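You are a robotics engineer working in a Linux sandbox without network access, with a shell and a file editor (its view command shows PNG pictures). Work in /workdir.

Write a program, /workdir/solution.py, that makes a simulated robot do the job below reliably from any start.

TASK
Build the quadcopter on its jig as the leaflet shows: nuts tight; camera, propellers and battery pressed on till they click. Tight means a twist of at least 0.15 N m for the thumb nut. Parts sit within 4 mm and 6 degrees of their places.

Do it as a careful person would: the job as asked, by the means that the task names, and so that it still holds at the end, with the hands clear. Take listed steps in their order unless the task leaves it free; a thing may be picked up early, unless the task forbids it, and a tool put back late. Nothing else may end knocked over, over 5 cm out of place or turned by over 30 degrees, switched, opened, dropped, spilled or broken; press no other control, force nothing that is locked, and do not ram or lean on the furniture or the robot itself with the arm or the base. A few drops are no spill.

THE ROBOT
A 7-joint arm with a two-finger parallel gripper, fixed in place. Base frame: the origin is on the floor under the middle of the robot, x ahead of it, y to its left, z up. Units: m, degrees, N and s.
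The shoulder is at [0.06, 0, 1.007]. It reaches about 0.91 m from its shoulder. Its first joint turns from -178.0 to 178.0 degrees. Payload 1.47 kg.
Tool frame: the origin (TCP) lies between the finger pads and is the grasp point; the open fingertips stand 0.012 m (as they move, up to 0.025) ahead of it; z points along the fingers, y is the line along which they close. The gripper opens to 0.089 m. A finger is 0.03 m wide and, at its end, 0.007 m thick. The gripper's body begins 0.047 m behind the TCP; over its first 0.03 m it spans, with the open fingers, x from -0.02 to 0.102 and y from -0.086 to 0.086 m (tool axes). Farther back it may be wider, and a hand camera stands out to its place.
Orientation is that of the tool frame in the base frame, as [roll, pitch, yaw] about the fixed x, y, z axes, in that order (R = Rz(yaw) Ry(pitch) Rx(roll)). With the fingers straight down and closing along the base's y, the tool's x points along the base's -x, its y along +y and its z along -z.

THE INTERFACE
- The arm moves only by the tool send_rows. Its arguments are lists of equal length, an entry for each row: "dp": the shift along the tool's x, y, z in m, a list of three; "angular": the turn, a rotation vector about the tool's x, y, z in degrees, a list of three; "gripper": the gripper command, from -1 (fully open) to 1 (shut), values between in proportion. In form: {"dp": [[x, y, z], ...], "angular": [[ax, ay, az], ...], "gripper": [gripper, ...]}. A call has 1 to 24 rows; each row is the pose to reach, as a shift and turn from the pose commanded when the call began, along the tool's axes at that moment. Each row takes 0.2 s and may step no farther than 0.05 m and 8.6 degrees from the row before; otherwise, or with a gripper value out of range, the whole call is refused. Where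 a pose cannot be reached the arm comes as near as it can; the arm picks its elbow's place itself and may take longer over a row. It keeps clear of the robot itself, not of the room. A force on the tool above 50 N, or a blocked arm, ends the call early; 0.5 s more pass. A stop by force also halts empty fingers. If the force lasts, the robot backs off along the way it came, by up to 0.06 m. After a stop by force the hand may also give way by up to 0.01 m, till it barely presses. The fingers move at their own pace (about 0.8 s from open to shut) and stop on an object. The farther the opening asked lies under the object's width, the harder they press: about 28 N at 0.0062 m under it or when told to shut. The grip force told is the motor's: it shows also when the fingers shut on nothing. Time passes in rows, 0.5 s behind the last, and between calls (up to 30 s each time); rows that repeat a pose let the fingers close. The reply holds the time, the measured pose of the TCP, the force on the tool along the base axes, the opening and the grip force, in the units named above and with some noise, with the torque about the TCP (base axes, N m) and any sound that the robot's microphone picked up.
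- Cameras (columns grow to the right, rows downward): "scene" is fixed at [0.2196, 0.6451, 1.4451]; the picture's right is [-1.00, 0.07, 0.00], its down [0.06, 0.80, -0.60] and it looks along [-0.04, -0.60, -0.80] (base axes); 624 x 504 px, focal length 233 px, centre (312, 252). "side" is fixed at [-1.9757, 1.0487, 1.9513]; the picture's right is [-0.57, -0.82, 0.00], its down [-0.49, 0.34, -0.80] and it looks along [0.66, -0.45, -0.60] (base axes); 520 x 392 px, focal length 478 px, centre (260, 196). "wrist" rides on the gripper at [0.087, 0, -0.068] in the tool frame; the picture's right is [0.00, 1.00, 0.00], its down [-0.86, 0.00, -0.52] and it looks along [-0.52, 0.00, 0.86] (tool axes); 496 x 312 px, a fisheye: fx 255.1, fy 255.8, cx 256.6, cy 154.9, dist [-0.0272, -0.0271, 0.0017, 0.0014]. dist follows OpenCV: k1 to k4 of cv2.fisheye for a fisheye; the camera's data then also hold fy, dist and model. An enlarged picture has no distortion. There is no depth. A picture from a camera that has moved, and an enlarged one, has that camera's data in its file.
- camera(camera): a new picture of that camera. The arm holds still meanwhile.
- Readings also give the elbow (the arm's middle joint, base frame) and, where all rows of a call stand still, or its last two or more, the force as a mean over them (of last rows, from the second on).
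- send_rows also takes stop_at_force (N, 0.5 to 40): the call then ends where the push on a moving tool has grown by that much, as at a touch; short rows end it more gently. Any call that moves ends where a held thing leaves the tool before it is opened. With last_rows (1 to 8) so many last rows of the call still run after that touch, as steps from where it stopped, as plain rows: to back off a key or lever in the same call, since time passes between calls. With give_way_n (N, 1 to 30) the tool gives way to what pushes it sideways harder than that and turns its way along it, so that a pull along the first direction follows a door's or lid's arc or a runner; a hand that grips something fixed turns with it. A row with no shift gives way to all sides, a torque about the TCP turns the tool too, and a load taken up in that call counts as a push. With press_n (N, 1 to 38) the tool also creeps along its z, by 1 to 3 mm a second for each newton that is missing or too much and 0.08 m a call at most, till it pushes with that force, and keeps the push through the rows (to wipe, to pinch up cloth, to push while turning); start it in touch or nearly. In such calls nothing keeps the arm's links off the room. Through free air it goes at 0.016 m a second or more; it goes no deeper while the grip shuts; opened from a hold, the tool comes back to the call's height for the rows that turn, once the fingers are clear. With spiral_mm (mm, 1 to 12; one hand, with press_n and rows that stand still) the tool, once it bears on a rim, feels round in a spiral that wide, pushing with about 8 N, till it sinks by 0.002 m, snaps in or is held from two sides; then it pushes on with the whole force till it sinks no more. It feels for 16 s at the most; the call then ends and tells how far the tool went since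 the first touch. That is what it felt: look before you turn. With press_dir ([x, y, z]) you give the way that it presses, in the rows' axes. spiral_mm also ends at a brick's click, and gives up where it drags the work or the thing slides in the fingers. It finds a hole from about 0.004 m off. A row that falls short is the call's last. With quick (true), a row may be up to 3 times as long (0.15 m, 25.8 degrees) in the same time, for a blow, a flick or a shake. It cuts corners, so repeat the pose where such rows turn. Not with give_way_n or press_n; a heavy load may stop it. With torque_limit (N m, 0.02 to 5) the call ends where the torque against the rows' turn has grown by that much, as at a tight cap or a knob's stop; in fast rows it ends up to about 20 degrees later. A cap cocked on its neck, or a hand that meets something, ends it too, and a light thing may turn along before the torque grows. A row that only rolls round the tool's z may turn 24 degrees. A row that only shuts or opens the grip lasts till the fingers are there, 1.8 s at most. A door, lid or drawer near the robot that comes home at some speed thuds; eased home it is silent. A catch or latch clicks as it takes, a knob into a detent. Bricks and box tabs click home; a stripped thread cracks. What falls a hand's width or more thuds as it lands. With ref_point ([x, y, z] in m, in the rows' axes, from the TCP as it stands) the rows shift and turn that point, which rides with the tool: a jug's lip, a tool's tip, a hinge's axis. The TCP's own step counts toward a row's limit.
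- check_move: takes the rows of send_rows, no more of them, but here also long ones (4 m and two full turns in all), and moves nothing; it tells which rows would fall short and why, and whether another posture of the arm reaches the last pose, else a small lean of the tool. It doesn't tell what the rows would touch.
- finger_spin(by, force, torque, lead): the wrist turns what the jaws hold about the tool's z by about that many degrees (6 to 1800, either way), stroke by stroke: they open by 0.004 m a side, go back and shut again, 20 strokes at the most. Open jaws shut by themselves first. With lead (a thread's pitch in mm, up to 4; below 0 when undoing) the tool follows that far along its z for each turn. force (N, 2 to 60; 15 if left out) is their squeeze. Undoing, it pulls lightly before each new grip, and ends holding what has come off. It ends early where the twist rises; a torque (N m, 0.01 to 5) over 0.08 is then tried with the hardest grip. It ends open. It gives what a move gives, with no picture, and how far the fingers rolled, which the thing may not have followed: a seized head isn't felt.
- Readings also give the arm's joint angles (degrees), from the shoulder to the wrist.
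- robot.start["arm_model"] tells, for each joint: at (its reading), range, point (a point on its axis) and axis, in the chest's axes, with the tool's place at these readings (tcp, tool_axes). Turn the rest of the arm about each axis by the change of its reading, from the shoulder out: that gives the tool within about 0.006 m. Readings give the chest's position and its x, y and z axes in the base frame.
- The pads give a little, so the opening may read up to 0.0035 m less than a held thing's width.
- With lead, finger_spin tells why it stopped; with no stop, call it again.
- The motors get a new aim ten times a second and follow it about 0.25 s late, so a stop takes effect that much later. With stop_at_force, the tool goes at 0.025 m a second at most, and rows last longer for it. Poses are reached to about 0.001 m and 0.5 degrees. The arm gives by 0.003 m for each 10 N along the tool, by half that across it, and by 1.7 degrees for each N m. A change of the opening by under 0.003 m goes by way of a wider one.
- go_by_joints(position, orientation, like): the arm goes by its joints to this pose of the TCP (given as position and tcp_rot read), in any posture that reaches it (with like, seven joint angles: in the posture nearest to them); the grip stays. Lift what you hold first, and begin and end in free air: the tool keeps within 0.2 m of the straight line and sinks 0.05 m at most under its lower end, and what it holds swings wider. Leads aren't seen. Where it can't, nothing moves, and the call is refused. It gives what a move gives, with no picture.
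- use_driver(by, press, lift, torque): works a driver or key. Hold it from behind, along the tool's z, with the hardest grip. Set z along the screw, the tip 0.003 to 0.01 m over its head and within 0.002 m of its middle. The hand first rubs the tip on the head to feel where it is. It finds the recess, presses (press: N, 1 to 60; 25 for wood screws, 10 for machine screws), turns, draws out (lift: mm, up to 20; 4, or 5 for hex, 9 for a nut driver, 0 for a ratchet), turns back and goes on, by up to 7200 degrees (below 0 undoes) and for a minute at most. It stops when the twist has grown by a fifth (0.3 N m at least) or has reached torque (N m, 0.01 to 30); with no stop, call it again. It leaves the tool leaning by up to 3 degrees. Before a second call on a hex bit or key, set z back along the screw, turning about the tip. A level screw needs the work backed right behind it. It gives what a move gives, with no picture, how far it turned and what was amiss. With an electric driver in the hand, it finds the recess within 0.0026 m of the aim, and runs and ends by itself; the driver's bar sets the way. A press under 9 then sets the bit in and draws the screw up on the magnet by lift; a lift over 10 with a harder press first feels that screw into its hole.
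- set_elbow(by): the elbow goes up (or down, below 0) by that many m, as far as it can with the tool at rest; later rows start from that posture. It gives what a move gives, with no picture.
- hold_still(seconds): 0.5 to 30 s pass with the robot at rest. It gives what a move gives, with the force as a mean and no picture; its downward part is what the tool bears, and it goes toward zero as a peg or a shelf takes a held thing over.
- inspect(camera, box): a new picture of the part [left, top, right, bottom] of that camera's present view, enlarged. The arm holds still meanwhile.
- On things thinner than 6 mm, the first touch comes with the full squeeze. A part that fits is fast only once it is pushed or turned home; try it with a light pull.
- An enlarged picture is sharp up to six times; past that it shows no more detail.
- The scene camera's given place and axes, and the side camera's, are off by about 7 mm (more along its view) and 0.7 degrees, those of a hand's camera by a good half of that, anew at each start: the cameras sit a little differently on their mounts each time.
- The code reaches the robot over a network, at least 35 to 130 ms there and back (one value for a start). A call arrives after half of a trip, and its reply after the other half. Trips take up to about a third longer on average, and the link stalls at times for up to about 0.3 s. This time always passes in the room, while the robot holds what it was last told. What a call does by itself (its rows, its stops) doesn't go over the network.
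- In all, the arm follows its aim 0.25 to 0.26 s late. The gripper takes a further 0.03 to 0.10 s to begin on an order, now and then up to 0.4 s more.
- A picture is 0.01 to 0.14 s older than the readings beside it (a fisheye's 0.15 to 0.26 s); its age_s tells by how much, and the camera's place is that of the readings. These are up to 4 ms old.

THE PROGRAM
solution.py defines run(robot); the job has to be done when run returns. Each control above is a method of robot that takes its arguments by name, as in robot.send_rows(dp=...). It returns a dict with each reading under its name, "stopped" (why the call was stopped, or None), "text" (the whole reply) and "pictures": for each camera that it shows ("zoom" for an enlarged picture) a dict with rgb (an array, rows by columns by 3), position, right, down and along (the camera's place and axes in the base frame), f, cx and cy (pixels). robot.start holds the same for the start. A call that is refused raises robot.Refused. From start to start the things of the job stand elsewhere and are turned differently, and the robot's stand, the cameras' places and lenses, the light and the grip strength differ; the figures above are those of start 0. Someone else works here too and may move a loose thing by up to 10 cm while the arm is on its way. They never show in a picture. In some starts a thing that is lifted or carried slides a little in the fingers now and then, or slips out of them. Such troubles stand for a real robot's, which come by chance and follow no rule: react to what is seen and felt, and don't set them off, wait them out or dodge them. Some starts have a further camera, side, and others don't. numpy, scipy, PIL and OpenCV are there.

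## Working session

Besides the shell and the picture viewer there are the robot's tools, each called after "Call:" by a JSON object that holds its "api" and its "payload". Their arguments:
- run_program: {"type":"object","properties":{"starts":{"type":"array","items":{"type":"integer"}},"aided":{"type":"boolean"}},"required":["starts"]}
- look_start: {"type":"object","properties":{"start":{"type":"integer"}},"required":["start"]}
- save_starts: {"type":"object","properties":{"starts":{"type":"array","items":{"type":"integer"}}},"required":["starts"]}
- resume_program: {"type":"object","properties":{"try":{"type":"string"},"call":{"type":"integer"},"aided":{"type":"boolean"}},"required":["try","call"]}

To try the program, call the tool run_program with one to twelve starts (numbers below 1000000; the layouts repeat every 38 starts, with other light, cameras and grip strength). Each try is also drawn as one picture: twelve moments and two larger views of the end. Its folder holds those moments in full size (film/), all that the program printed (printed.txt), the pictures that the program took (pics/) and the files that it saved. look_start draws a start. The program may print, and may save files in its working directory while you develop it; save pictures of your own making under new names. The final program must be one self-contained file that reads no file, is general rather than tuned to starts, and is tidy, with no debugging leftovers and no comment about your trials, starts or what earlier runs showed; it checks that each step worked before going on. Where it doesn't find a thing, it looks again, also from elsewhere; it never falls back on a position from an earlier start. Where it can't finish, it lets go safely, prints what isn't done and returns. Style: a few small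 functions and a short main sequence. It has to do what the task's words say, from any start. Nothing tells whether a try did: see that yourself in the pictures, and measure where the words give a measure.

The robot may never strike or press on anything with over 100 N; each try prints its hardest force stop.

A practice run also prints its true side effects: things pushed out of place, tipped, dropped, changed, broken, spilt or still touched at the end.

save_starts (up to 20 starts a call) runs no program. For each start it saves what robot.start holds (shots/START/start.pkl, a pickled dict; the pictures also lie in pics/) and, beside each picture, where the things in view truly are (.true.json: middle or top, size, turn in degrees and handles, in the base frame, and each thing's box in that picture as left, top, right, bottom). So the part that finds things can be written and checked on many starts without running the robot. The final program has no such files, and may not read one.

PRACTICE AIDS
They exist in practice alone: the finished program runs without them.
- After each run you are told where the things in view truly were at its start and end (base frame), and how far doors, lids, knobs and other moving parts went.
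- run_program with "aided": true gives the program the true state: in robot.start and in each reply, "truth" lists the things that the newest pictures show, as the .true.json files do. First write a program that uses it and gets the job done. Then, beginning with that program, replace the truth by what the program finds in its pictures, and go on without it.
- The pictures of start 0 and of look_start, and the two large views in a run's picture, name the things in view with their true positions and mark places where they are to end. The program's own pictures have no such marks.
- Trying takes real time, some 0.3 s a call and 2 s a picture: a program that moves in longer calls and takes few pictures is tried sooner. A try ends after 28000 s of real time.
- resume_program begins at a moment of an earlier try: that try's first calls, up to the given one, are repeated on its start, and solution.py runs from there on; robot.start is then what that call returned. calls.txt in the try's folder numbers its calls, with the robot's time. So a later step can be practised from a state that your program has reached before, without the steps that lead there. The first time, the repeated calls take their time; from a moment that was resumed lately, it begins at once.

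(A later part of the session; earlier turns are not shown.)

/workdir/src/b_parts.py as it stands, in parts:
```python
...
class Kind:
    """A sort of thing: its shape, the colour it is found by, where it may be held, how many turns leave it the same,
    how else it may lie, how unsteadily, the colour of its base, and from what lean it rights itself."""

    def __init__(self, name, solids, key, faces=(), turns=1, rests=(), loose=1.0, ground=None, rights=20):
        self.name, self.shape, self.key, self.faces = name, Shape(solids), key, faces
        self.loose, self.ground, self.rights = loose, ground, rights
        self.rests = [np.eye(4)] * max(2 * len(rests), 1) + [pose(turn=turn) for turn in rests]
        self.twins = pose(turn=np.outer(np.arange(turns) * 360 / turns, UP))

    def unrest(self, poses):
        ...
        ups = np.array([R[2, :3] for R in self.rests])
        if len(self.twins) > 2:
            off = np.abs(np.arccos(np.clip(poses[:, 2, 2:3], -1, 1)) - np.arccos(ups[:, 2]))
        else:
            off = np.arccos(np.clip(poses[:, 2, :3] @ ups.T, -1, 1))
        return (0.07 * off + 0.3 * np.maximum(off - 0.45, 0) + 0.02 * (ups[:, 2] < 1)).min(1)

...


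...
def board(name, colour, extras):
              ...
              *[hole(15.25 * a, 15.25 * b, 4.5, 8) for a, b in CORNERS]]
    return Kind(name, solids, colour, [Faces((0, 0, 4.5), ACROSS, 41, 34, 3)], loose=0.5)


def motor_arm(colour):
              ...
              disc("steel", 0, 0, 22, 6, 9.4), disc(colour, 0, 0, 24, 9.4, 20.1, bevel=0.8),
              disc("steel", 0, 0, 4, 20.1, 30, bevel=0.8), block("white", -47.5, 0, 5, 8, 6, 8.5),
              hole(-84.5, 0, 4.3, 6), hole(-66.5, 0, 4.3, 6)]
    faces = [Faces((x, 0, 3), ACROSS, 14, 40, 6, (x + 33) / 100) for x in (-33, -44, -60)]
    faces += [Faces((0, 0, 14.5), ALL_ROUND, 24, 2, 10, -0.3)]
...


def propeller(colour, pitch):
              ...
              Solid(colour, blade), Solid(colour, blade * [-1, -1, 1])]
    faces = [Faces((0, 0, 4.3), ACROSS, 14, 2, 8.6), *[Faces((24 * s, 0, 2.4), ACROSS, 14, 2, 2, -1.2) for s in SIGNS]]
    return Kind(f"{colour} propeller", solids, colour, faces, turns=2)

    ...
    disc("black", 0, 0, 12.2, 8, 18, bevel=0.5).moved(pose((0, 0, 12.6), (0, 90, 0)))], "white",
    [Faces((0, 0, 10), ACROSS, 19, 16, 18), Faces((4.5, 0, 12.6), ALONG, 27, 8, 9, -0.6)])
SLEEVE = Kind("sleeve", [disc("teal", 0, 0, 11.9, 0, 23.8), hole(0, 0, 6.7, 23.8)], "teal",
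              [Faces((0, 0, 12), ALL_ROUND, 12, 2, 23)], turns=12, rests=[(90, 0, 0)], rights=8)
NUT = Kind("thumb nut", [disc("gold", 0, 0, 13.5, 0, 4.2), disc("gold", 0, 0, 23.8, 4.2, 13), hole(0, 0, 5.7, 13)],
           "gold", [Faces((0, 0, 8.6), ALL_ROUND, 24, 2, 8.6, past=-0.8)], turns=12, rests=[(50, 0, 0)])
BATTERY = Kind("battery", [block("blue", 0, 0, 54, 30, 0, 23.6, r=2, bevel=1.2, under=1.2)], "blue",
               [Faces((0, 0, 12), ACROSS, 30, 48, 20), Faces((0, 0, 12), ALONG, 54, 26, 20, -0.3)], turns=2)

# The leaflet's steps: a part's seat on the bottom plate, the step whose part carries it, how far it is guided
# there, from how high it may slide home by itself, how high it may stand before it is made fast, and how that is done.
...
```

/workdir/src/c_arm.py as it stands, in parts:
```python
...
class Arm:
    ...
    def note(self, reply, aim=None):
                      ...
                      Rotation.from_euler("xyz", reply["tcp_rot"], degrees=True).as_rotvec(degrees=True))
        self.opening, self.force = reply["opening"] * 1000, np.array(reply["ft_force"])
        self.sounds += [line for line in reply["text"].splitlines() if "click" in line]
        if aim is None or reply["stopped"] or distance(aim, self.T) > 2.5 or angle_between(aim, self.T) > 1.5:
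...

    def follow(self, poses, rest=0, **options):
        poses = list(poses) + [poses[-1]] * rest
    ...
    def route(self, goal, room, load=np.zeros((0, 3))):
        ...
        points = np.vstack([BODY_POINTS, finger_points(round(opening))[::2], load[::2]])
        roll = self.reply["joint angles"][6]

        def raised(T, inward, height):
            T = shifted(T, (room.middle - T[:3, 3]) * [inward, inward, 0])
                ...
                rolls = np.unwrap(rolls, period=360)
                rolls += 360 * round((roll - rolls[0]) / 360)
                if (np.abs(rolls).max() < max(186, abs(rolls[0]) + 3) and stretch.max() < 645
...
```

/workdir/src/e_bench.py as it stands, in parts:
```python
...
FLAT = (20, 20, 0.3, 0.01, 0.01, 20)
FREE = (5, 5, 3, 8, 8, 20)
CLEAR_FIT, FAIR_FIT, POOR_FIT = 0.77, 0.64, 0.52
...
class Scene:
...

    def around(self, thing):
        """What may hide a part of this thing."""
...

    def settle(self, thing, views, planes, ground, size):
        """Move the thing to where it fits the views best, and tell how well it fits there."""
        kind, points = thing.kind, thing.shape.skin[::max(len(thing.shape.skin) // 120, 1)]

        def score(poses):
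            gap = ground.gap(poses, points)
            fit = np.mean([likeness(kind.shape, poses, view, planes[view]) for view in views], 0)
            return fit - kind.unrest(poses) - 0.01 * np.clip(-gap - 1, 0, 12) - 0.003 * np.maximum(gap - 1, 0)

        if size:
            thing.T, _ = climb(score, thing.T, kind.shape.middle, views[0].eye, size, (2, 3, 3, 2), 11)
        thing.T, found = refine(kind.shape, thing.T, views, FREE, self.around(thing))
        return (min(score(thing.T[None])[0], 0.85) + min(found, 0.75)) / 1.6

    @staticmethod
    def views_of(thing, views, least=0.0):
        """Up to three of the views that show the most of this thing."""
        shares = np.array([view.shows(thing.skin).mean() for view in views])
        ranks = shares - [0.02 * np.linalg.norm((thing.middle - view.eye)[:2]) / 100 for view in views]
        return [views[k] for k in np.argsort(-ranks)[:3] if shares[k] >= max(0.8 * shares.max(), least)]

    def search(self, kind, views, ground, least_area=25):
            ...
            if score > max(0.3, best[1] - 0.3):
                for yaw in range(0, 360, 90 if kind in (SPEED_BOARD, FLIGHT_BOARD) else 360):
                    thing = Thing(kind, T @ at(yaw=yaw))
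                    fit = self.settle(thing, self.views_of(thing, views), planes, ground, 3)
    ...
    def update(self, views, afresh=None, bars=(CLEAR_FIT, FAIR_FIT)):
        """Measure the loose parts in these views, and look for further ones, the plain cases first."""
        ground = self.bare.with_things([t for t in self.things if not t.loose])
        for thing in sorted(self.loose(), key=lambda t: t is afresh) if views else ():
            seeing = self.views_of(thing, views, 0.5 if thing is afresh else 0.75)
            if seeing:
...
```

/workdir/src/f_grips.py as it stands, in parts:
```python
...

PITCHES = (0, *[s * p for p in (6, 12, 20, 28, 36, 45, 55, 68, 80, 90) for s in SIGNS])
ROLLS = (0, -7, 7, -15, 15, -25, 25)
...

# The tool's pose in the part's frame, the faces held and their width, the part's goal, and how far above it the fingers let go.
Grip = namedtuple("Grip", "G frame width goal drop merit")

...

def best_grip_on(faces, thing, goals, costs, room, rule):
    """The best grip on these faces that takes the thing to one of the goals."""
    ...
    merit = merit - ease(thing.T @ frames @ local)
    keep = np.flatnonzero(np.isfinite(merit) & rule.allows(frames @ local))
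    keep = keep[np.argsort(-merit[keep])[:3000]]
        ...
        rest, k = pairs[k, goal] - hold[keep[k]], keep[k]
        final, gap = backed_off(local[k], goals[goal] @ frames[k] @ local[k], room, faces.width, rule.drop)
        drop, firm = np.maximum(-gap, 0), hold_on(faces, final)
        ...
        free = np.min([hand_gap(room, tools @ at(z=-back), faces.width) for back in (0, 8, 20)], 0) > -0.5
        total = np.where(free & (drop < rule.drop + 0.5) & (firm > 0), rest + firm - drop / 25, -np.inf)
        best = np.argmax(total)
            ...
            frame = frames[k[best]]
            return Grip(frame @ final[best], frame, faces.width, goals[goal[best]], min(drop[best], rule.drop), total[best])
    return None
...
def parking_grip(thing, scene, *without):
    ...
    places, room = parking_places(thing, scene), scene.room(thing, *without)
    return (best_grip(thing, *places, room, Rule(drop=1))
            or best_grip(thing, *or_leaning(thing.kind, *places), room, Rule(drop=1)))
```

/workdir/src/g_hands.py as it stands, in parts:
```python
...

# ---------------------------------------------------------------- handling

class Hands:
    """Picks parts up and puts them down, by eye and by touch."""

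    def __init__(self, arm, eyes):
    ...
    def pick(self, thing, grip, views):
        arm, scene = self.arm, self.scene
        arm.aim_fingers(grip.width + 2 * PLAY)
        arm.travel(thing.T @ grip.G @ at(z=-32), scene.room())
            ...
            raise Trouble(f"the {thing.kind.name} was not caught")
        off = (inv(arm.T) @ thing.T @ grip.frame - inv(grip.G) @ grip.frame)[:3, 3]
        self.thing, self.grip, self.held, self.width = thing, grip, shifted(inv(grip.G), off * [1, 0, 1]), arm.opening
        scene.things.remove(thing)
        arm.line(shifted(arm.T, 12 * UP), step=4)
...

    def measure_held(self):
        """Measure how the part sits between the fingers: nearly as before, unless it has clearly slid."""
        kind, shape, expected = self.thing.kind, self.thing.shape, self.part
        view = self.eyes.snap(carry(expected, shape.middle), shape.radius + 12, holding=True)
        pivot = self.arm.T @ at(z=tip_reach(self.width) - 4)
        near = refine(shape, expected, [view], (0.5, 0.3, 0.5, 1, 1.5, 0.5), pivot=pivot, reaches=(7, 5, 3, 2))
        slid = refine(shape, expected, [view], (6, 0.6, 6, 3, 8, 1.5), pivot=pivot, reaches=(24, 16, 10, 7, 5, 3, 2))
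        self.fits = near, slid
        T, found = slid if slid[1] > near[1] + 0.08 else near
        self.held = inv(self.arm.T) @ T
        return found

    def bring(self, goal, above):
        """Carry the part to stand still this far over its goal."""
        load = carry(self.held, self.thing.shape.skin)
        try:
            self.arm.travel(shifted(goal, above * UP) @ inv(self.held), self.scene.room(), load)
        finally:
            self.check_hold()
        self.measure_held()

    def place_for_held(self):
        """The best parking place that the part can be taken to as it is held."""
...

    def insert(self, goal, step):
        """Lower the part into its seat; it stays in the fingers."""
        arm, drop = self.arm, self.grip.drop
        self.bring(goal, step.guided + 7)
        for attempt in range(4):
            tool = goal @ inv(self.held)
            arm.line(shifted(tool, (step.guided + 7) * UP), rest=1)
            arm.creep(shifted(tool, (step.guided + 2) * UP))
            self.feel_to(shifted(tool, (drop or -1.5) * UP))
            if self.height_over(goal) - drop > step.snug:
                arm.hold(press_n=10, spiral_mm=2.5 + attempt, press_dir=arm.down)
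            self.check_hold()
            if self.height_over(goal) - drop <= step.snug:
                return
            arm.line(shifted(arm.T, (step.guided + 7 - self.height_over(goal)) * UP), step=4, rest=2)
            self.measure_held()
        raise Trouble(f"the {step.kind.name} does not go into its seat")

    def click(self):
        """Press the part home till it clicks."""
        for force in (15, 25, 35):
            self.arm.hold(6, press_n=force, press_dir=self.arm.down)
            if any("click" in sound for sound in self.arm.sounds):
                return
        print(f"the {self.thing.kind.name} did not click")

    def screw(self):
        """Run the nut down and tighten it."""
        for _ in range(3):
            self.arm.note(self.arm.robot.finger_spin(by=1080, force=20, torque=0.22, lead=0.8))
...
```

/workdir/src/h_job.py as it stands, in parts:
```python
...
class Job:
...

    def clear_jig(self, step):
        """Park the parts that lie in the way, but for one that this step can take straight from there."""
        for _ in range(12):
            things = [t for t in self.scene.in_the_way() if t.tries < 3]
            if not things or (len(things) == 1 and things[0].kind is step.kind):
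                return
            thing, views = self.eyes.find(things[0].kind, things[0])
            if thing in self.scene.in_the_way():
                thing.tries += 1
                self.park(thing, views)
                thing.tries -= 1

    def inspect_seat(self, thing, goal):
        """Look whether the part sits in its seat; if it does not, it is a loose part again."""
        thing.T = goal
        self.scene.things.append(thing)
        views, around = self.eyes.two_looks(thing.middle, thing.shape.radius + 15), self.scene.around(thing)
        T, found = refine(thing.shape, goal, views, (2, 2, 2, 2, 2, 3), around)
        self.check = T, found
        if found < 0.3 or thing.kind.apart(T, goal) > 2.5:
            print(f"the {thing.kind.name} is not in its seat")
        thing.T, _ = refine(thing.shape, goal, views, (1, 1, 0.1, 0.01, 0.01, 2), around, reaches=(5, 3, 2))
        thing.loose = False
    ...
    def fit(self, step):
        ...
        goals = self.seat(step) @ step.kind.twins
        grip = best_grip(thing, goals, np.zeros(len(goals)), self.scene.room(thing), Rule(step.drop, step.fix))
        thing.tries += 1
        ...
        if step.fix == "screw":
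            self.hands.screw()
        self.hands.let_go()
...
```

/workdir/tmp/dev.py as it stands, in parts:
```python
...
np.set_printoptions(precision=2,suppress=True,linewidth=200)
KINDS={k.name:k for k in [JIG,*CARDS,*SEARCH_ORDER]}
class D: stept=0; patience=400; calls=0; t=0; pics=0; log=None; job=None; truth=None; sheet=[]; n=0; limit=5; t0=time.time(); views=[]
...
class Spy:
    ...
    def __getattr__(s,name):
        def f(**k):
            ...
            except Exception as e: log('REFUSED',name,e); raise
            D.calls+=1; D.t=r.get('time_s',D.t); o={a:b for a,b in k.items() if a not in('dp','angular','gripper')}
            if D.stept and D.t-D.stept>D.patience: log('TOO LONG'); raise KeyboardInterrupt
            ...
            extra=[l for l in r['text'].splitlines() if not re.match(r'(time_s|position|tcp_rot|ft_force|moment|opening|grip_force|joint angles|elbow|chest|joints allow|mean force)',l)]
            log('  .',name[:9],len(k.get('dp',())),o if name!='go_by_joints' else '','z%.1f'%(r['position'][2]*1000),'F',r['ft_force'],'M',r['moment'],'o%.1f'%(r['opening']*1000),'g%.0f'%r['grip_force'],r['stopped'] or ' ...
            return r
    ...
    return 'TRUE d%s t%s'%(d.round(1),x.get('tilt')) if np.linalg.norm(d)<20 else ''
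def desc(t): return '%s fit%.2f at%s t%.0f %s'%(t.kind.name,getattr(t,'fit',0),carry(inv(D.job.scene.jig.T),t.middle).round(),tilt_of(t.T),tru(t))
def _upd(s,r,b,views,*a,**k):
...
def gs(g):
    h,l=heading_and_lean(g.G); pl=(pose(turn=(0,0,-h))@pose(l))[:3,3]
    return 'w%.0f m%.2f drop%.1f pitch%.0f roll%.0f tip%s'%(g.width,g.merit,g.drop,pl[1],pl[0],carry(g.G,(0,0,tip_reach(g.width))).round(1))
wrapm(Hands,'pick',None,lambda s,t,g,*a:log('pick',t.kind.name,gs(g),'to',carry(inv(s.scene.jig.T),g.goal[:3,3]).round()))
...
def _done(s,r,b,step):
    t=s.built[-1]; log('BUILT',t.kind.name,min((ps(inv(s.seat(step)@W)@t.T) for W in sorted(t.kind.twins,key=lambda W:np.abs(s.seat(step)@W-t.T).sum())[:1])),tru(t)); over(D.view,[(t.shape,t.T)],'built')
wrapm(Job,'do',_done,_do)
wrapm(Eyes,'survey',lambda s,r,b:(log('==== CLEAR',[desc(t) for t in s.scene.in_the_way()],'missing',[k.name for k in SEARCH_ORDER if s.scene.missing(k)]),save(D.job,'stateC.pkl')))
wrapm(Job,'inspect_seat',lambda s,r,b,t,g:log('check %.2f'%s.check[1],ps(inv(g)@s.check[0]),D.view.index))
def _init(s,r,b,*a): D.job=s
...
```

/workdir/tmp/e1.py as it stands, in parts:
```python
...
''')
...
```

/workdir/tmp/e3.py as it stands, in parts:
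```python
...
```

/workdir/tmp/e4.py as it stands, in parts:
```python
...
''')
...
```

View /workdir/tmp/a.png

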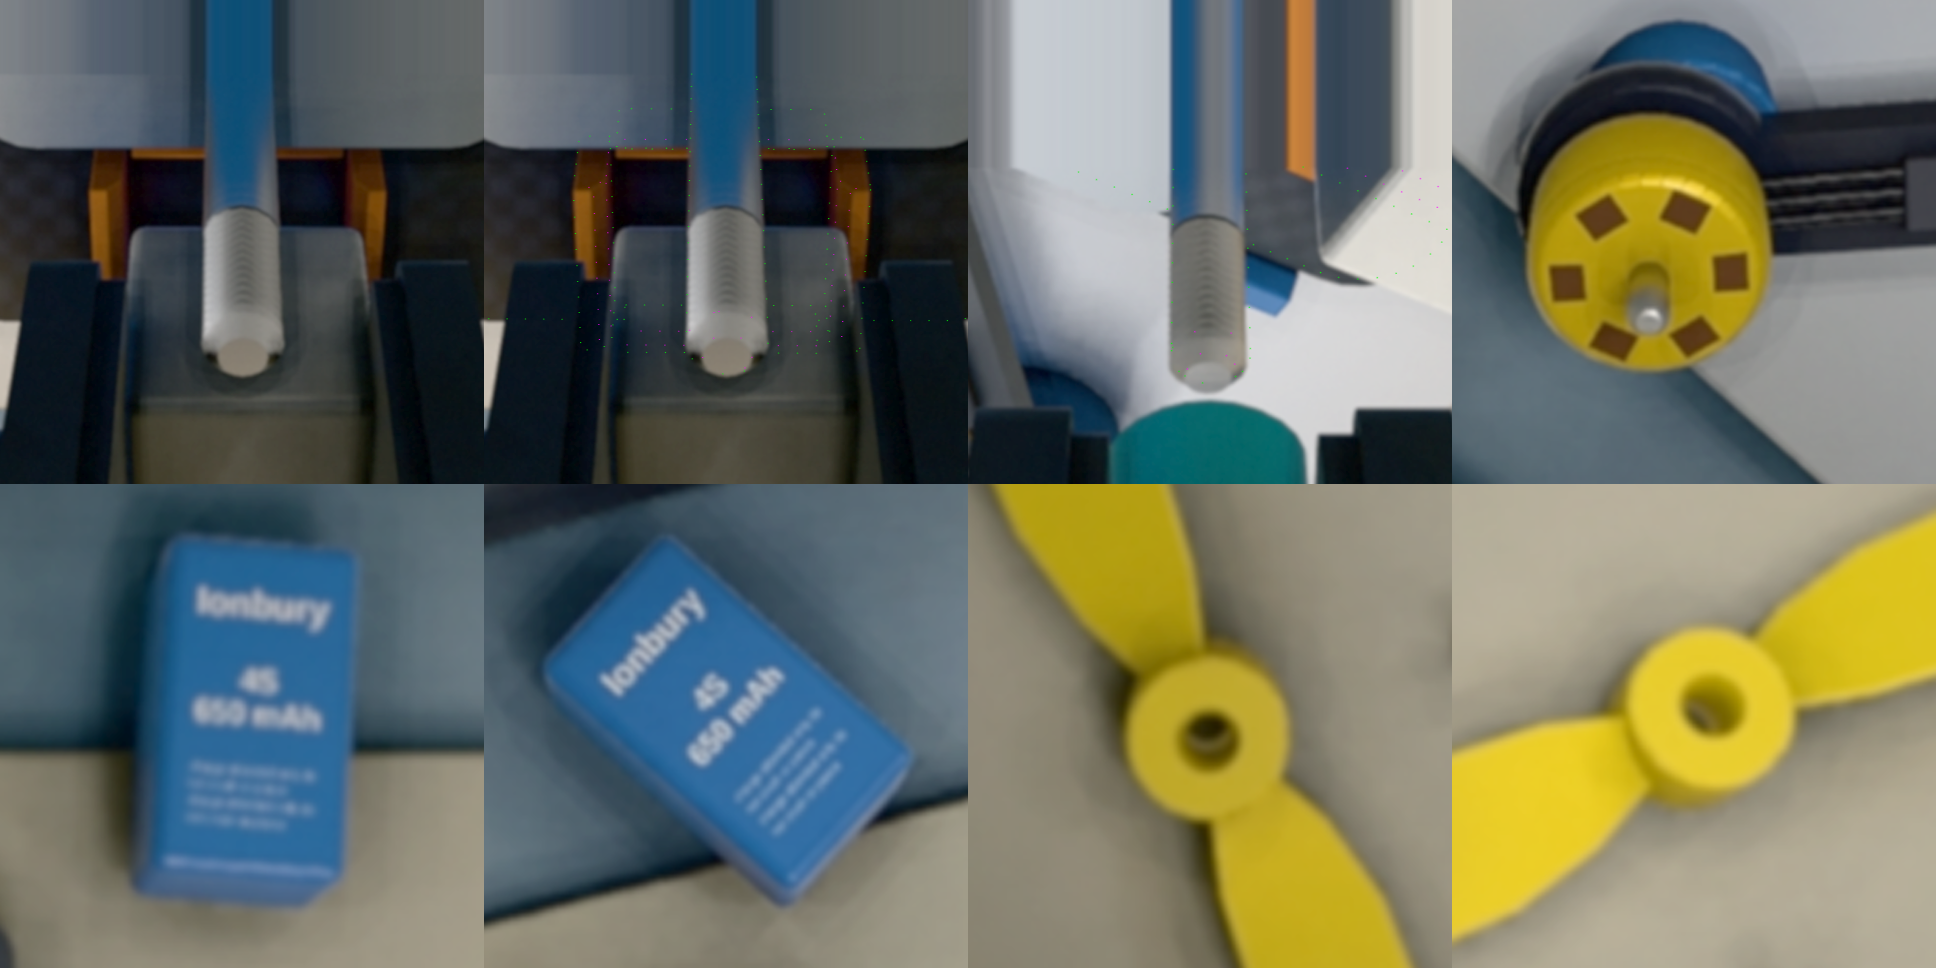

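```bash
cd /workdir
cat > tmp/e5.py <<'EOF'
from ed import *
# ---- parts
sub('b_parts','''    def __init__(self, name, solids, key, faces=(), turns=1, rests=(), loose=1.0, ground=None, rights=20):
        self.name, self.shape, self.key, self.faces = name, Shape(solids), key, faces
        self.loose, self.ground, self.rights = loose, ground, rights
        self.rests = [np.eye(4)] * max(2 * len(rests), 1) + [pose(turn=turn) for turn in rests]''',
'''    def __init__(self, name, solids, key, faces=(), turns=1, rests=(), loose=1.0, ground=None, rights=20, alike=()):
        self.name, self.shape, self.key, self.faces = name, Shape(solids), key, faces
        self.loose, self.ground, self.rights, self.alike = loose, ground, rights, [np.eye(4), *alike]
        self.rests = [np.eye(4)] * max(2 * len(rests), 1) + [pose(turn=turn) for turn in rests]''')
sub('b_parts','''how else it may lie, how unsteadily, the colour of its base, and from what lean it rights itself."""''',
'''how else it may lie, how unsteadily, the colour of its base, from what lean it rights itself, and which other
    poses look much the same."""''')
sub('b_parts','''        if len(self.twins) > 2:
            off =''','''        if len(self.twins) > 2:
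            off =''')
sub('b_parts','''[Faces((0, 0, 4.5), ACROSS, 41, 34, 3)], loose=0.5)''','''[Faces((0, 0, 4.5), ACROSS, 41, 34, 3)], loose=0.5,
                alike=[at(yaw=yaw) for yaw in (90, 180, 270)])''')
sub('b_parts','''              disc("steel", 0, 0, 4, 20.1, 30, bevel=0.8), block''','''              disc("steel", 0, 0, 4, 22, 30, bevel=0.8), block''')
sub('b_parts','''ACROSS, 14, 40, 6, (x + 33) / 100) for x in (-33, -44, -60)]''','''ACROSS, 14, 40, 6, (-60 - x) / 100) for x in (-33, -46, -60)]''')
sub('b_parts','''faces = [Faces((0, 0, 4.3), ACROSS, 14, 2, 8.6), *[''','''faces = [Faces((0, 0, 4.3), ACROSS, 14, 2, 8.6, past=-1.8), *[''')
sub('b_parts','''Faces((4.5, 0, 12.6), ALONG, 27, 8, 9, -0.6)])''','''Faces((4.5, 0, 12.6), ALONG, 27, 8, 9, -0.6)],
    rests=[(90, 0, 0), (-90, 0, 0), (180, 0, 0), (0, -90, 0)],
    alike=[at(z=10) @ pose(turn=(angle, 0, 0)) @ at(z=-10) for angle in (90, 180, 270)])''')
sub('b_parts','''NUT = Kind("thumb nut", [disc("gold", 0, 0, 13.5, 0, 4.2), disc("gold", 0, 0, 23.8, 4.2, 13), hole(0, 0, 5.7, 13)],
           "gold", [Faces((0, 0, 8.6), ALL_ROUND, 24, 2, 8.6, past=-0.8)], turns=12, rests=[(50, 0, 0)])''',
'''NUT = Kind("thumb nut", [
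    disc("gold", 0, 0, 13.5, 0, 4.2), disc("gold", 0, 0, 23.8, 4.2, 13), hole(0, 0, 5.7, 13), hole(0, 0, 5.7, -0.02)], "gold",
    [Faces((0, 0, 8.6), ALL_ROUND, 24, 2, 8.6, past=-0.8)], turns=12, rests=[(50, 0, 0), (90, 0, 0), (180, 0, 0)],
    alike=[at(z=17.2) @ FLIP])''')
s=open('/workdir/src/b_parts.py').read()
a=s.index("# The leaflet's steps"); b=s.index('SEARCH_ORDER')
s=s[:a]+'''# The leaflet's steps: a part's seat on the bottom plate, the step whose part carries it, how far it is guided there,
# from how high it may slide home by itself, how high it may stand before it is made fast, how that is done,
# and how near to which spot on its length the fingers have to hold it.
Step = namedtuple("Step", "kind seat host guided drop snug fix near", defaults=[0, 2.2, None, (0, 99)])
ON_JIG = at(z=9.5)
MOTORS = [(colour, at(66.3 * a, 75.8 * b, 3, math.degrees(math.atan2(13.8 * b, 11.55 * a))))
          for colour, a, b in (("yellow", -1, -1), ("red", -1, 1), ("red", 1, -1), ("yellow", 1, 1))]
STEPS = [Step(BOTTOM, at(), None, 5.2),
         *[Step(ARMS[colour], seat, 0, 5.6, near=(-60, 20)) for colour, seat in MOTORS],
         Step(CLAMP, at(z=9), 0, 40, 4, 9),
         Step(SPEED_BOARD, at(z=12), 5, 19, 3, 6),
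         Step(FLIGHT_BOARD, at(z=20), 5, 11, 3, 5),
         Step(CAMERA, at(68, 0, 3), 0, 7.8, 0, 3.5, "click", (0, 7)),
         *[Step(SLEEVE, at(44 * s, 0, 12), 0, 37, 12, 16) for s in SIGNS],
         Step(TOP, at(z=36), 0, 13, 3, 5),
         *[Step(NUT, at(44 * s, 0, 39), 0, 10, 0, 7.5, "screw", (0, 1.5)) for s in SIGNS],
         *[Step(PROPELLERS[colour], seat @ at(z=22), 1 + k, 8, 0, 4, "click", (0, 7)) for k, (colour, seat) in enumerate(MOTORS)],
         Step(BATTERY, at(z=39), 11, 6, 0, 3, "click", (0, 7))]
'''+s[b:]
open('/workdir/src/b_parts.py','w').write(s)
# ---- grips
sub('f_grips','PITCHES = (0, *[s * p for p in (6, 12, 20, 28, 36, 45, 55, 68, 80, 90) for s in SIGNS])',
 'PITCHES = (0, *[s * p for p in (6, 12, 20, 28, 36, 45, 55, 68, 80, 90, 112, 126, 132, 145) for s in SIGNS])')
sub('f_grips','"G frame width goal drop merit"','"G frame faces goal drop merit"')
sub('f_grips',"# The tool's pose in the part's frame, the faces held and their width, the part's goal, and how far above it the fingers let go.",
 "# The tool's pose and the faces' in the part's frame, those faces, the part's goal, and how far above it the fingers let go.")
sub('f_grips','frame, faces.width, goals','frame, faces, goals')
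func('f_grips','Rule','')
sub('f_grips','''def best_grip_on(faces, thing, goals, costs, room, rule):''','''def suits(step, G):
    """Which tool poses, in the part's frame, can do this step: level ones, in line with what has to be pushed."""
    spot, within = step.near
    upright = G[..., 2, 2] < {"screw": -0.999, "click": -0.92, None: -0.5}[step.fix]
    return upright & (np.abs(G[..., 2, 1]) < 0.01) & (np.linalg.norm(carry(G, (0, 0, 20))[..., :2] - (spot, 0), axis=-1) < within)


def best_grip_on(faces, thing, goals, costs, room, step):''')
sub('f_grips','''    keep = np.flatnonzero(np.isfinite(merit) & rule.allows(frames @ local))''','''    keep, most = np.flatnonzero(np.isfinite(merit) & (step is None or suits(step, frames @ local))), step.drop if step else 1''')
sub('f_grips','faces.width, rule.drop)','faces.width, most)')
sub('f_grips','(drop < rule.drop + 0.5)','(drop < most + 0.5)')
sub('f_grips','min(drop[best], rule.drop)','min(drop[best], most)')
func('f_grips','best_grip','''
def best_grip(thing, goals, costs, room, step=None):
    grips = [best_grip_on(faces, thing, goals, costs, room, step) for faces in thing.kind.faces]
    return max(filter(None, grips), key=lambda grip: grip.merit, default=None)
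''')
s=open('/workdir/src/f_grips.py').read().replace(', Rule(drop=1))',')').replace('\n\n\n\n\n','\n\n\n'); open('/workdir/src/f_grips.py','w').write(s)
# ---- scene
sub('e_bench','''                for yaw in range(0, 360, 90 if kind in (SPEED_BOARD, FLIGHT_BOARD) else 360):
                    thing = Thing(kind, T @ at(yaw=yaw))''','''                for other in kind.alike:
                    thing = Thing(kind, T @ other)''')
sub('e_bench','''        return (min(score(thing.T[None])[0], 0.85) + min(found, 0.75)) / 1.6''','''        fit = score(thing.T[None])[0]
        return (fit + found - 0.7 * max(fit - 0.85, 0) - 0.7 * max(found - 0.75, 0)) / 1.6''')
sub('e_bench','''        ground = self.bare.with_things([t for t in self.things if not t.loose])
''','''        ground = self.bare.with_things([t for t in self.things if not t.loose])
        ground.heights = cv2.morphologyEx(ground.heights, cv2.MORPH_OPEN, np.ones((7, 7)))
''')
sub('e_bench','''    def around(self, thing):''','''    def seated(self, thing, views):
        """Whether the views show the thing lying flat in the seat where it is thought to be; if so, it is measured there."""
        fit = functools.partial(refine, thing.shape, views=views, others=self.around(thing))
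        T, found = fit(thing.T, spread=SEATED, reaches=(10, 7, 5, 3, 2))
        rival = max(fit(shifted(thing.T, lift * UP), spread=FREE)[1] for lift in (0, 4))
        self.check = T, found, rival
        if found < max(0.5, rival - 0.12) or thing.kind.apart(T, thing.T) > 2:
            return False
        thing.T = T
        return True

    def around(self, thing):''')
sub('e_bench','FREE = (5','SEATED = (2, 2, 0.3, 0.1, 0.1, 3)\nFREE = (5')
# ---- arm
sub('c_arm','''        self.sounds += [line for line in reply["text"].splitlines() if "click" in line]''',
'''        self.sounds += [(sound, self.T[:3, 3]) for line in re.findall("heard: (.*)", reply["text"])
                        for sound in re.findall("snap|click|pop", line)]''')
sub('c_arm','''    def follow(self, poses''','''    def roll(self, by, step, **options):
        """Turn about the fingers' axis, clockwise as seen along them."""
        angles = np.linspace(0, by, int(abs(by) / step) + 2)[1:]
        reply = self.robot.send_rows(dp=[[0, 0, 0]] * len(angles), angular=np.outer(angles, UP).round(3).tolist(),
                                     gripper=[self.grip] * len(angles), **options)
        return self.note(reply, None if options else self.aim @ at(yaw=by))

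    def follow(self, poses''')
sub('c_arm','''        self.opening, self.force = reply["opening"] * 1000, np.array(reply["ft_force"])''',
'''        self.opening, self.force = reply["opening"] * 1000, np.array(reply["ft_force"])
        self.wrist, self.twist = reply["joint angles"][6], reply["moment"][2]''')
sub('c_arm','''        roll = self.reply["joint angles"][6]

''','''
''')
sub('c_arm','round((roll - rolls[0]) / 360)','round((self.wrist - rolls[0]) / 360)')
# ---- hands
s=open('/workdir/src/g_hands.py').read().replace('grip.width','grip.faces.width'); open('/workdir/src/g_hands.py','w').write(s)
sub('g_hands','''        off = (inv(arm.T) @ thing.T @ grip.frame - inv(grip.G) @ grip.frame)[:3, 3]
        self.thing, self.grip, self.held, self.width = thing, grip, shifted(inv(grip.G), off * [1, 0, 1]), arm.opening
''','''        faces = inv(grip.G) @ grip.frame
        faces = shifted(faces, (inv(arm.T) @ thing.T @ grip.frame - faces)[:3, 3] * [1, 0, 1])
        self.thing, self.grip, self.width = thing, grip, arm.opening
        self.held = (squared(faces) if grip.faces.height > 7 else faces) @ inv(grip.frame)
''')
sub('g_hands','''class Hands:''','''def squared(faces):
    """The frame of two faces, in the tool's, once the pads have pressed them flat against themselves."""
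    axis = np.cross(faces[:3, 1] * np.sign(faces[1, 1]), (0, 1, 0))
    return pose(faces[:3, 3], unit(axis) * math.degrees(math.asin(np.linalg.norm(axis)))) @ shifted(faces, -faces[:3, 3])


class Hands:''')
func('g_hands','measure_held','''
    def measure_held(self):
        """Measure how the part sits between the fingers, and tell how far it has slid there."""
        shape, expected = self.thing.shape, self.part
        view = self.eyes.snap(carry(expected, shape.middle), shape.radius + 14, holding=True)
        pads = carry(expected, self.grip.frame[:3, 3])
        sight = unit(pads - view.eye)
        fit = functools.partial(refine, shape, views=[view], pivot=from_axes(
            np.cross(self.arm.T[:3, 1], sight), self.arm.T[:3, 1], sight, pads))
        T, found = fit(expected, spread=(0.5, 0.3, 0.2, 1, 1.5, 0.7), reaches=(7, 5, 3, 2))
        slid, best = max((fit(shifted(expected, -down * UP), spread=(5, 0.6, 2, 6, 8, 4), reaches=(24, 16, 10, 7, 5, 3, 2))
                          for down in (0, 7)), key=lambda f: f[1])
        self.fits = (T, found), (slid, best)
        seen = np.linalg.norm(view.project(shape.skin, slid) - view.project(shape.skin, T), axis=1).mean()
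        if best > found + 0.08 and seen / view.f * np.linalg.norm(pads - view.eye) > 0.6:
            T = slid
        self.held = inv(self.arm.T) @ T
        return np.linalg.norm(carry(T, self.grip.frame[:3, 3]) - pads)
''')
sub('g_hands','''        """Carry the part to stand still this far over its goal."""''','''        """Carry the part to stand still this far over its goal, and tell how far it slid on the way."""''')
sub('g_hands','''            self.check_hold()
        self.measure_held()

    def place_for''','''            self.check_hold()
        return self.measure_held()

    def place_for''')
func('g_hands','insert','''
    def insert(self, goal, step):
        """Lower the part into its seat; it stays in the fingers."""
        arm, name = self.arm, step.kind.name
        slid = self.bring(goal, step.guided + 7)
        for attempt in range(3):
            if slid > (1.5 if step.kind.shape.radius < 20 else 5):
                raise Trouble(f"the {name} slid in the fingers")
            tool = goal @ inv(self.held)
            arm.line(shifted(tool, (step.guided + 7) * UP), rest=1)
            arm.creep(shifted(tool, (step.guided + 2) * UP))
            for _ in range(3):
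                self.feel_to(shifted(tool, (self.grip.drop or -1.5) * UP), 7)
                if self.height_over(goal) <= max(step.snug, self.grip.drop + 2):
                    break
                arm.hold(press_n=8, spiral_mm=2 + attempt, press_dir=arm.down)
                self.check_hold()
                found = (self.part @ self.grip.frame - goal @ self.grip.frame)[:3, 3]
                if found[2] > step.guided - 2 or np.linalg.norm(found[:2]) > 3.2:
                    break
                tool = shifted(goal @ inv(self.held), found * [1, 1, 0])
                arm.line(shifted(tool, found[2] * UP))
            self.check_hold()
            if self.height_over(goal) <= max(step.snug, self.grip.drop + 2) and distance(tool, shifted(arm.T, -self.height_over(goal) * UP)) < 3:
                return
            arm.line(shifted(arm.T, (step.guided + 7 - self.height_over(goal)) * UP), step=4, rest=2)
            slid = self.measure_held()
        raise Trouble(f"the {name} does not go into its seat")
''')
func('g_hands','click','''
    def click(self):
        """Press the part home till it clicks."""
        for force in (9, 15, 24, 0):
            if self.arm.sounds and self.arm.sounds[-1][0] != "pop":
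                return
            if force:
                self.feel_to(shifted(self.arm.T, -(4 + force / 3) * UP), force)
        raise Trouble(f"the {self.thing.kind.name} does not click")
''')
func('g_hands','screw','''
    def screw(self, goal):
        """Run the nut down its post, stroke by stroke, and tighten it."""
        arm = self.arm
        for stroke in range(14):
            stopped = arm.roll(STROKE - arm.wrist, 23, press_n=4, torque_limit=0.1) if arm.wrist < STROKE - 20 else None
            print_dev('height', self.height_over(goal), (arm.T - goal)[:2, 3], arm.wrist)
            arm.hold(3, press_n=1)
            for _ in range(12 if stopped else 0):
                arm.roll(4, 2)
                print_dev('twist', arm.twist, arm.wrist)
                if abs(arm.twist) > 0.24:
                    return
            height = max(self.height_over(goal), 0)
            arm.fingers(self.width + 2 * PLAY)
            arm.roll(-STROKE - arm.wrist, 23)
            arm.line(shifted(pointing_down(bearing(arm.T[:3, 0])), (shifted(goal, height * UP) @ inv(self.held))[:3, 3]), rest=1)
            arm.fingers(0)
            self.check_hold()
        raise Trouble("the nut does not get tight")
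''')
sub('g_hands','''# ---------------------------------------------------------------- handling
''','''# ---------------------------------------------------------------- handling

STROKE = 150

''')
# ---- job
func('h_job','clear_jig','''
    def clear_jig(self, step):
        """Park the parts that lie in the way, but for one that this step can take straight from there."""
        for _ in range(12):
            things = sorted((t for t in self.scene.in_the_way() if t.tries < 3), key=lambda t: (t.kind is step.kind, t.tries))
            if not things or (len(things) == 1 and things[0].kind is step.kind):
                return
            thing, views = self.eyes.find(things[0].kind, things[0])
            if thing in self.scene.in_the_way():
                thing.tries += 1
                self.park(thing, views)
                thing.tries -= 1
''')
func('h_job','inspect_seat','''
    def inspect_seat(self, thing, goal):
        """Look whether the part sits in its seat; if it does not, it is a loose part again."""
        thing.T = goal
        self.scene.things.append(thing)
        if not self.scene.seated(thing, self.eyes.two_looks(thing.middle, thing.shape.radius + 15)):
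            raise Trouble(f"the {thing.kind.name} is not in its seat")
        thing.loose = False
        self.built.append(thing)
''')
sub('h_job','self.scene.room(thing), Rule(step.drop, step.fix))','self.scene.room(thing), step)')
sub('h_job','self.hands.screw()','self.hands.screw(grip.goal)')
d='/workdir/tmp/dev.py'
sub(d,"wrapm(Job,'inspect_seat',lambda s,r,b,t,g:log('check %.2f'%s.check[1],ps(inv(g)@s.check[0]),D.view.index))",
 "wrapm(Scene,'seated',lambda s,r,b,t,v:(log('check',r,'%.2f %.2f'%s.check[1:],ps(inv(b)@s.check[0]),D.view.index,tru(t)),[over(w,[(t.shape,s.check[0])],'seat') for w in v]),lambda s,t,v:t.T.copy())\nprint_dev=log")
sub(d,",tru(t)); over(D.view,[(t.shape,t.T)],'built')",",tru(t))")
sub(d,"%(g.width,g.merit,g.drop,pl[1],pl[0],carry(g.G,(0,0,tip_reach(g.width))).round(1))","%(g.faces.width,g.merit,g.drop,pl[1],pl[0],carry(g.G,(0,0,tip_reach(g.faces.width))).round(1))")
sub(d,"r['stopped'] or '',' | '.join(extra)[:400])","(r['stopped'] or '')[:70],' | '.join(e for e in extra if not e.startswith('stopped in'))[:300])")
sub(d,"if a not in('dp','angular','gripper')}","if a not in('dp','angular','gripper','press_dir')}")
sub('/workdir/tmp/lib.py',"%(g.width,g.merit,g.drop,pl[1],pl[0],carry(g.G,(0,0,tip_reach(g.width))).round(1))","%(g.faces.width,g.merit,g.drop,pl[1],pl[0],carry(g.G,(0,0,tip_reach(g.faces.width))).round(1))")
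sub('/workdir/tmp/sim.py','Rule(step.drop,step.fix)','step')
EOF
cd tmp && python e5.py && cat > t10.py <<'EOF'
from lib import *
import re,glob
# seat checks offline
for run in ('015_start0','015_start2','015_start3'):
    L=open(rd(run)+'/out.txt').read(); idx=[int(m) for m in re.findall(r'check [\d.]+ .*\] (\d+)',L)]
    for k,i in enumerate(idx):
        vs=[view(run,i-1),view(run,i)]; sc=state(run,'C',vs[1].d['things']); t=sc.things[-1]; g=t.T.copy()
        r=sc.seated(t,vs); print(run[-1],k,t.kind.name,r,'%.2f %.2f'%sc.check[1:],ps(inv(g)@sc.check[0]))
EOF
python t10.py
```

```text
0 0 bottom plate True 0.83 0.83 [-0.29  0.1   0.19] [-0.  -0.  -0.1]
0 1 yellow motor arm True 0.77 0.75 [-0.35  2.24 -0.4 ] [0.  0.  1.3]
0 2 red motor arm True 0.78 0.76 [0.21 0.88 0.7 ] [-0.  -0.   0.3]
0 3 red motor arm False 0.78 0.77 [-0.14 -3.58  0.4 ] [ 0.  -0.  -2.3]
0 4 yellow motor arm True 0.74 0.75 [-0.11  0.39  0.05] [ 0.  -0.  -0.3]
0 5 clamp plate True 0.89 0.90 [0.23 0.31 0.72] [0.  0.  0.4]
0 6 speed controller True 0.93 0.93 [-0.22  0.51 -0.51] [ 0.   0.  -0.3]
0 7 flight controller True 0.87 0.86 [-0.84  0.06 -0.08] [-0.   0.  -0.2]
0 8 camera True 0.71 0.69 [0.4  0.04 0.55] [0.  0.  0.8]
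0 9 sleeve True 0.75 0.77 [ 0.44 -0.65  0.16] [-0.   0.   0.1]
0 10 sleeve False 0.11 0.16 [ 0.18 -0.14 -0.03] [-0. -0. -0.]
0 11 top plate True 0.94 0.93 [-0.26 -0.59  0.28] [-0. -0.  0.]
0 12 thumb nut True 0.70 0.71 [ 0.15 -0.19  0.37] [ 0.  -0.   0.4]
0 13 thumb nut False 0.39 0.51 [-0.45 -0.88 -0.07] [-0.   0.   0.7]
2 0 bottom plate True 0.85 0.85 [0.25 0.16 0.31] [-0.  -0.   0.2]
2 1 yellow motor arm True 0.82 0.82 [ 0.42 -0.26  0.05] [ 0.   0.  -0.2]
2 2 red motor arm True 0.80 0.80 [-0.82  1.21  0.45] [ 0.  -0.   0.7]
2 3 red motor arm True 0.80 0.81 [0.32 0.22 0.41] [ 0.  -0.   0.3]
2 4 yellow motor arm True 0.81 0.79 [-0.71  1.24  0.16] [-0.   0.   0.3]
2 5 clamp plate True 0.93 0.77 [1.12 1.09 0.11] [-0.   0.  -0.2]
2 6 speed controller True 0.91 0.91 [-0.21  0.23  0.05] [-0.   0.   0.2]
2 7 flight controller True 0.91 0.90 [-0.64  0.35 -0.32] [-0.   0.   0.2]
2 8 camera True 0.68 0.70 [-0.98  0.51  0.7 ] [ 0.  -0.   0.1]
2 9 sleeve True 0.88 0.88 [ 0.86 -0.87  0.17] [ 0.  -0.  -0.6]
2 10 sleeve True 0.79 0.77 [-0.06 -0.69 -0.12] [-0.  0. -0.]
2 11 top plate True 0.95 0.96 [-0.38  0.73 -0.05] [-0.  0.  0.]
2 12 thumb nut False 0.48 0.63 [-0.36 -0.54 -0.35] [-0.   0.  -0.1]
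2 13 thumb nut False 0.22 0.58 [ 0.77 -0.24 -0.01] [-0.  -0.   0.3]
3 0 bottom plate True 0.87 0.87 [-0.    0.39  0.49] [ 0. -0. -0.]
3 1 yellow motor arm False 0.81 0.81 [ 0.53 -2.35 -0.06] [ 0.   0.  -1.4]
3 2 red motor arm True 0.76 0.74 [-0.85 -0.55  0.03] [ 0.  -0.  -0.2]
3 3 red motor arm True 0.79 0.81 [1.19 0.03 0.05] [-0.   0.   0.2]
3 4 yellow motor arm False 0.36 0.40 [0.27 1.57 0.01] [0.  0.  1.6]
```

```bash
cd /workdir/tmp && python - <<'EOF'
from ed import *
sub('e_bench','''        if found < max(0.5, rival - 0.12) or thing.kind.apart(T, thing.T) > 2:
            return False
        thing.T = T
        return True''','''        if found < max(0.5, rival - 0.12) or thing.kind.apart(T, thing.T) > 2.4:
            return False
        thing.T = shifted(T, (thing.T - T)[:3, 3] * UP)
        return True''')
sub('e_bench','SEATED = (2, 2, 0.3, 0.1, 0.1, 3)','SEATED = (2, 2, 0.8, 0.1, 0.1, 3)')
sub('b_parts','at(44 * s, 0, 39), 0, 10, 0, 7.5','at(44 * s, 0, 38.5), 0, 10.5, 0, 8')
EOF
cat > t11.py <<'EOF'
from lib import *
import re,glob
ims=[]
for run in ('015_start0','015_start2','015_start3'):
    L=open(rd(run)+'/out.txt').read()
    for m in re.finditer(r'find (thumb nut|camera) fit.*\[(\d+), (\d+)\]',L):
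        kind=KINDS[m[1]]; vs=[view(run,int(m[2])),view(run,int(m[3]))]; sc=state(run,'C',vs[1].d['things'])
        t=min(sc.loose(kind),key=lambda t:np.linalg.norm(vs[0].project(t.middle)-248)); sc.things.remove(t)
        ground=sc.bare.with_things([t for t in sc.things if not t.loose]); t0=time.time()
        th,fit=sc.search(kind,vs,ground); planes={v:v.unexplained(sc.things) for v in vs}; o=[]
        for A in kind.alike[1:]:
            u=Thing(kind,th.T@A); o.append('%.2f/t%.0f'%(sc.settle(u,vs,planes,ground,3),tilt_of(u.T)))
        print(run[-1],m[2],kind.name,'%.2f t%.0f'%(fit,tilt_of(th.T)),o,'%.1fs'%(time.time()-t0))
        u=vs[1].project(th.middle); ims.append(cv2.getRectSubPix(overlay(vs[1],[(th.shape,th.T)],2),(300,300),(float(2*u[0]),float(2*u[1]))))
sheet(ims,6)
EOF
python t11.py
```

```text
0 32 thumb nut 1.03 t2 ['0.86/t177'] 0.6s
0 84 camera 0.99 t2 ['0.59/t103', '0.89/t178', '0.73/t109'] 1.1s
0 88 camera 0.87 t3 ['0.60/t102', '0.78/t179', '0.69/t89'] 1.1s
0 112 thumb nut 1.02 t4 ['0.81/t170'] 0.6s
0 118 thumb nut 1.04 t3 ['0.87/t176'] 0.5s
0 134 thumb nut 1.02 t178 ['1.01/t4'] 0.5s
2 35 thumb nut 1.04 t1 ['0.87/t177'] 0.6s
2 95 camera 0.99 t1 ['0.79/t94', '0.92/t176', '0.80/t86'] 1.2s
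2 119 thumb nut 1.05 t3 ['0.80/t175'] 0.6s
2 123 thumb nut 1.04 t3 ['0.87/t176'] 0.6s
2 129 thumb nut 1.04 t1 ['0.86/t176'] 0.5s
3 36 camera 0.89 t0 ['0.63/t101', '0.86/t180', '0.70/t99'] 1.1s
```

View /workdir/tmp/a.png

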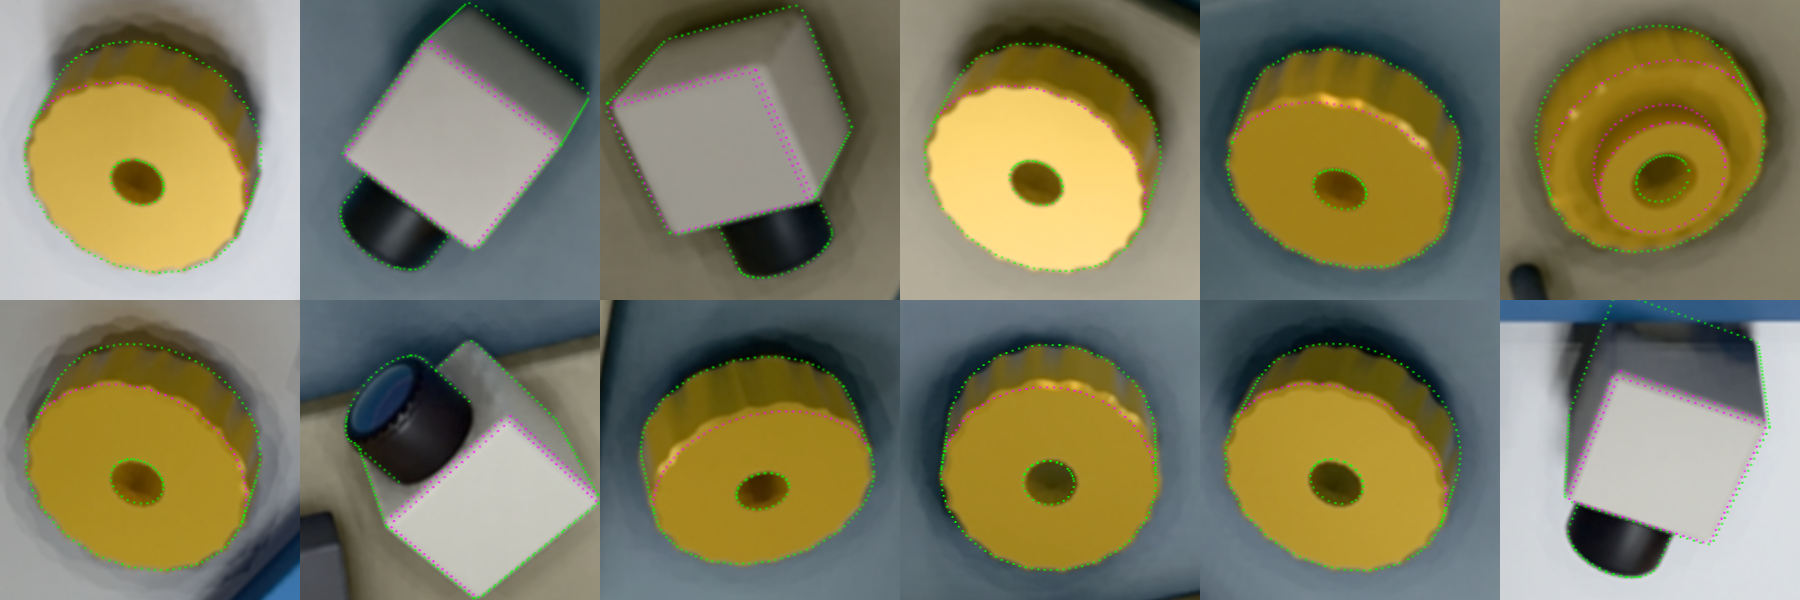

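```bash
cd /workdir/tmp && python - <<'EOF'
from ed import *
sub('b_parts','hole(0, 0, 5.7, -0.02)','hole(0, 0, 7.2, -0.02)')
sub('b_parts','+ 0.02 * (ups[:, 2] < 1)).min(1)','+ 0.02 * (1 - ups[:, 2])).min(1)')
func('e_bench','settle','''
    def settle(self, thing, views, planes, ground, size):
        """Move the thing to where it fits the views best, and tell how well it fits there."""
        kind, points = thing.kind, thing.shape.skin[::max(len(thing.shape.skin) // 120, 1)]

        def looks(poses):
            return np.mean([likeness(kind.shape, poses, view, planes[view]) for view in views], 0)

        def odds(poses):
            gap = ground.gap(poses, points)
            return -kind.unrest(poses) - 0.01 * np.clip(-gap - 1, 0, 12) - 0.003 * np.maximum(gap - 1, 0)

        if size:
            thing.T, _ = climb(lambda T: looks(T) + odds(T), thing.T, kind.shape.middle, views[0].eye, size, (2, 3, 3, 2), 11)
        thing.T, found = refine(kind.shape, thing.T, views, FREE, self.around(thing))
        if len(kind.twins) > 2 and 20 < tilt_of(thing.T) < 160:
            thing.T = thing.T @ at(yaw=bearing(thing.T[2]) - 90)
        fits = np.array([looks(thing.T[None])[0], found])
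        return (np.sum(fits - 0.7 * np.maximum(fits - (0.85, 0.75), 0)) + odds(thing.T[None])[0]) / 1.6
''')
EOF
python t11.py | head -7; cat > t12.py <<'EOF'
from sim import *
ims=[]
for run,kind,xy in (('014_start6',SLEEVE,None),('014_start7',PROPELLERS['yellow'],(112,-41))):
    sc=load(run); w,vs=survey_views(run)
    t=max(sc.loose(kind),key=lambda t:tilt_of(t.T)); print(carry(inv(sc.jig.T),t.middle),tilt_of(t.T),(inv(sc.jig.T)@t.T)[:3,:3])
    for v in Scene.views_of(t,vs)[:2]:
        u=v.project(t.middle); ims.append(cv2.getRectSubPix(overlay(v,[(t.shape,t.T)],3),(600,600),(float(3*u[0]),float(3*u[1]))))
sheet(ims,4,size=480)
EOF
python t12.py
```

```text
0 32 thumb nut 1.03 t2 ['0.79/t178'] 0.8s
0 84 camera 0.99 t2 ['0.59/t103', '0.88/t178', '0.73/t109'] 1.2s
0 88 camera 0.88 t3 ['0.60/t102', '0.77/t179', '0.71/t89'] 1.2s
0 112 thumb nut 1.01 t3 ['0.74/t179'] 0.6s
0 118 thumb nut 1.04 t3 ['0.76/t171'] 0.6s
0 134 thumb nut 1.00 t180 ['0.99/t4'] 0.6s
2 35 thumb nut 1.04 t1 ['0.85/t179'] 0.6s
[  6.45 117.94  -3.26] 96.24208437938925 [[-0.93 -0.37  0.03]
 [-0.02  0.11  0.99]
 [-0.37  0.92 -0.11]]
[112.1  -41.4    0.38] 29.37100355332529 [[-0.97  0.23 -0.07]
 [-0.24 -0.84  0.49]
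 [ 0.06  0.49  0.87]]
```

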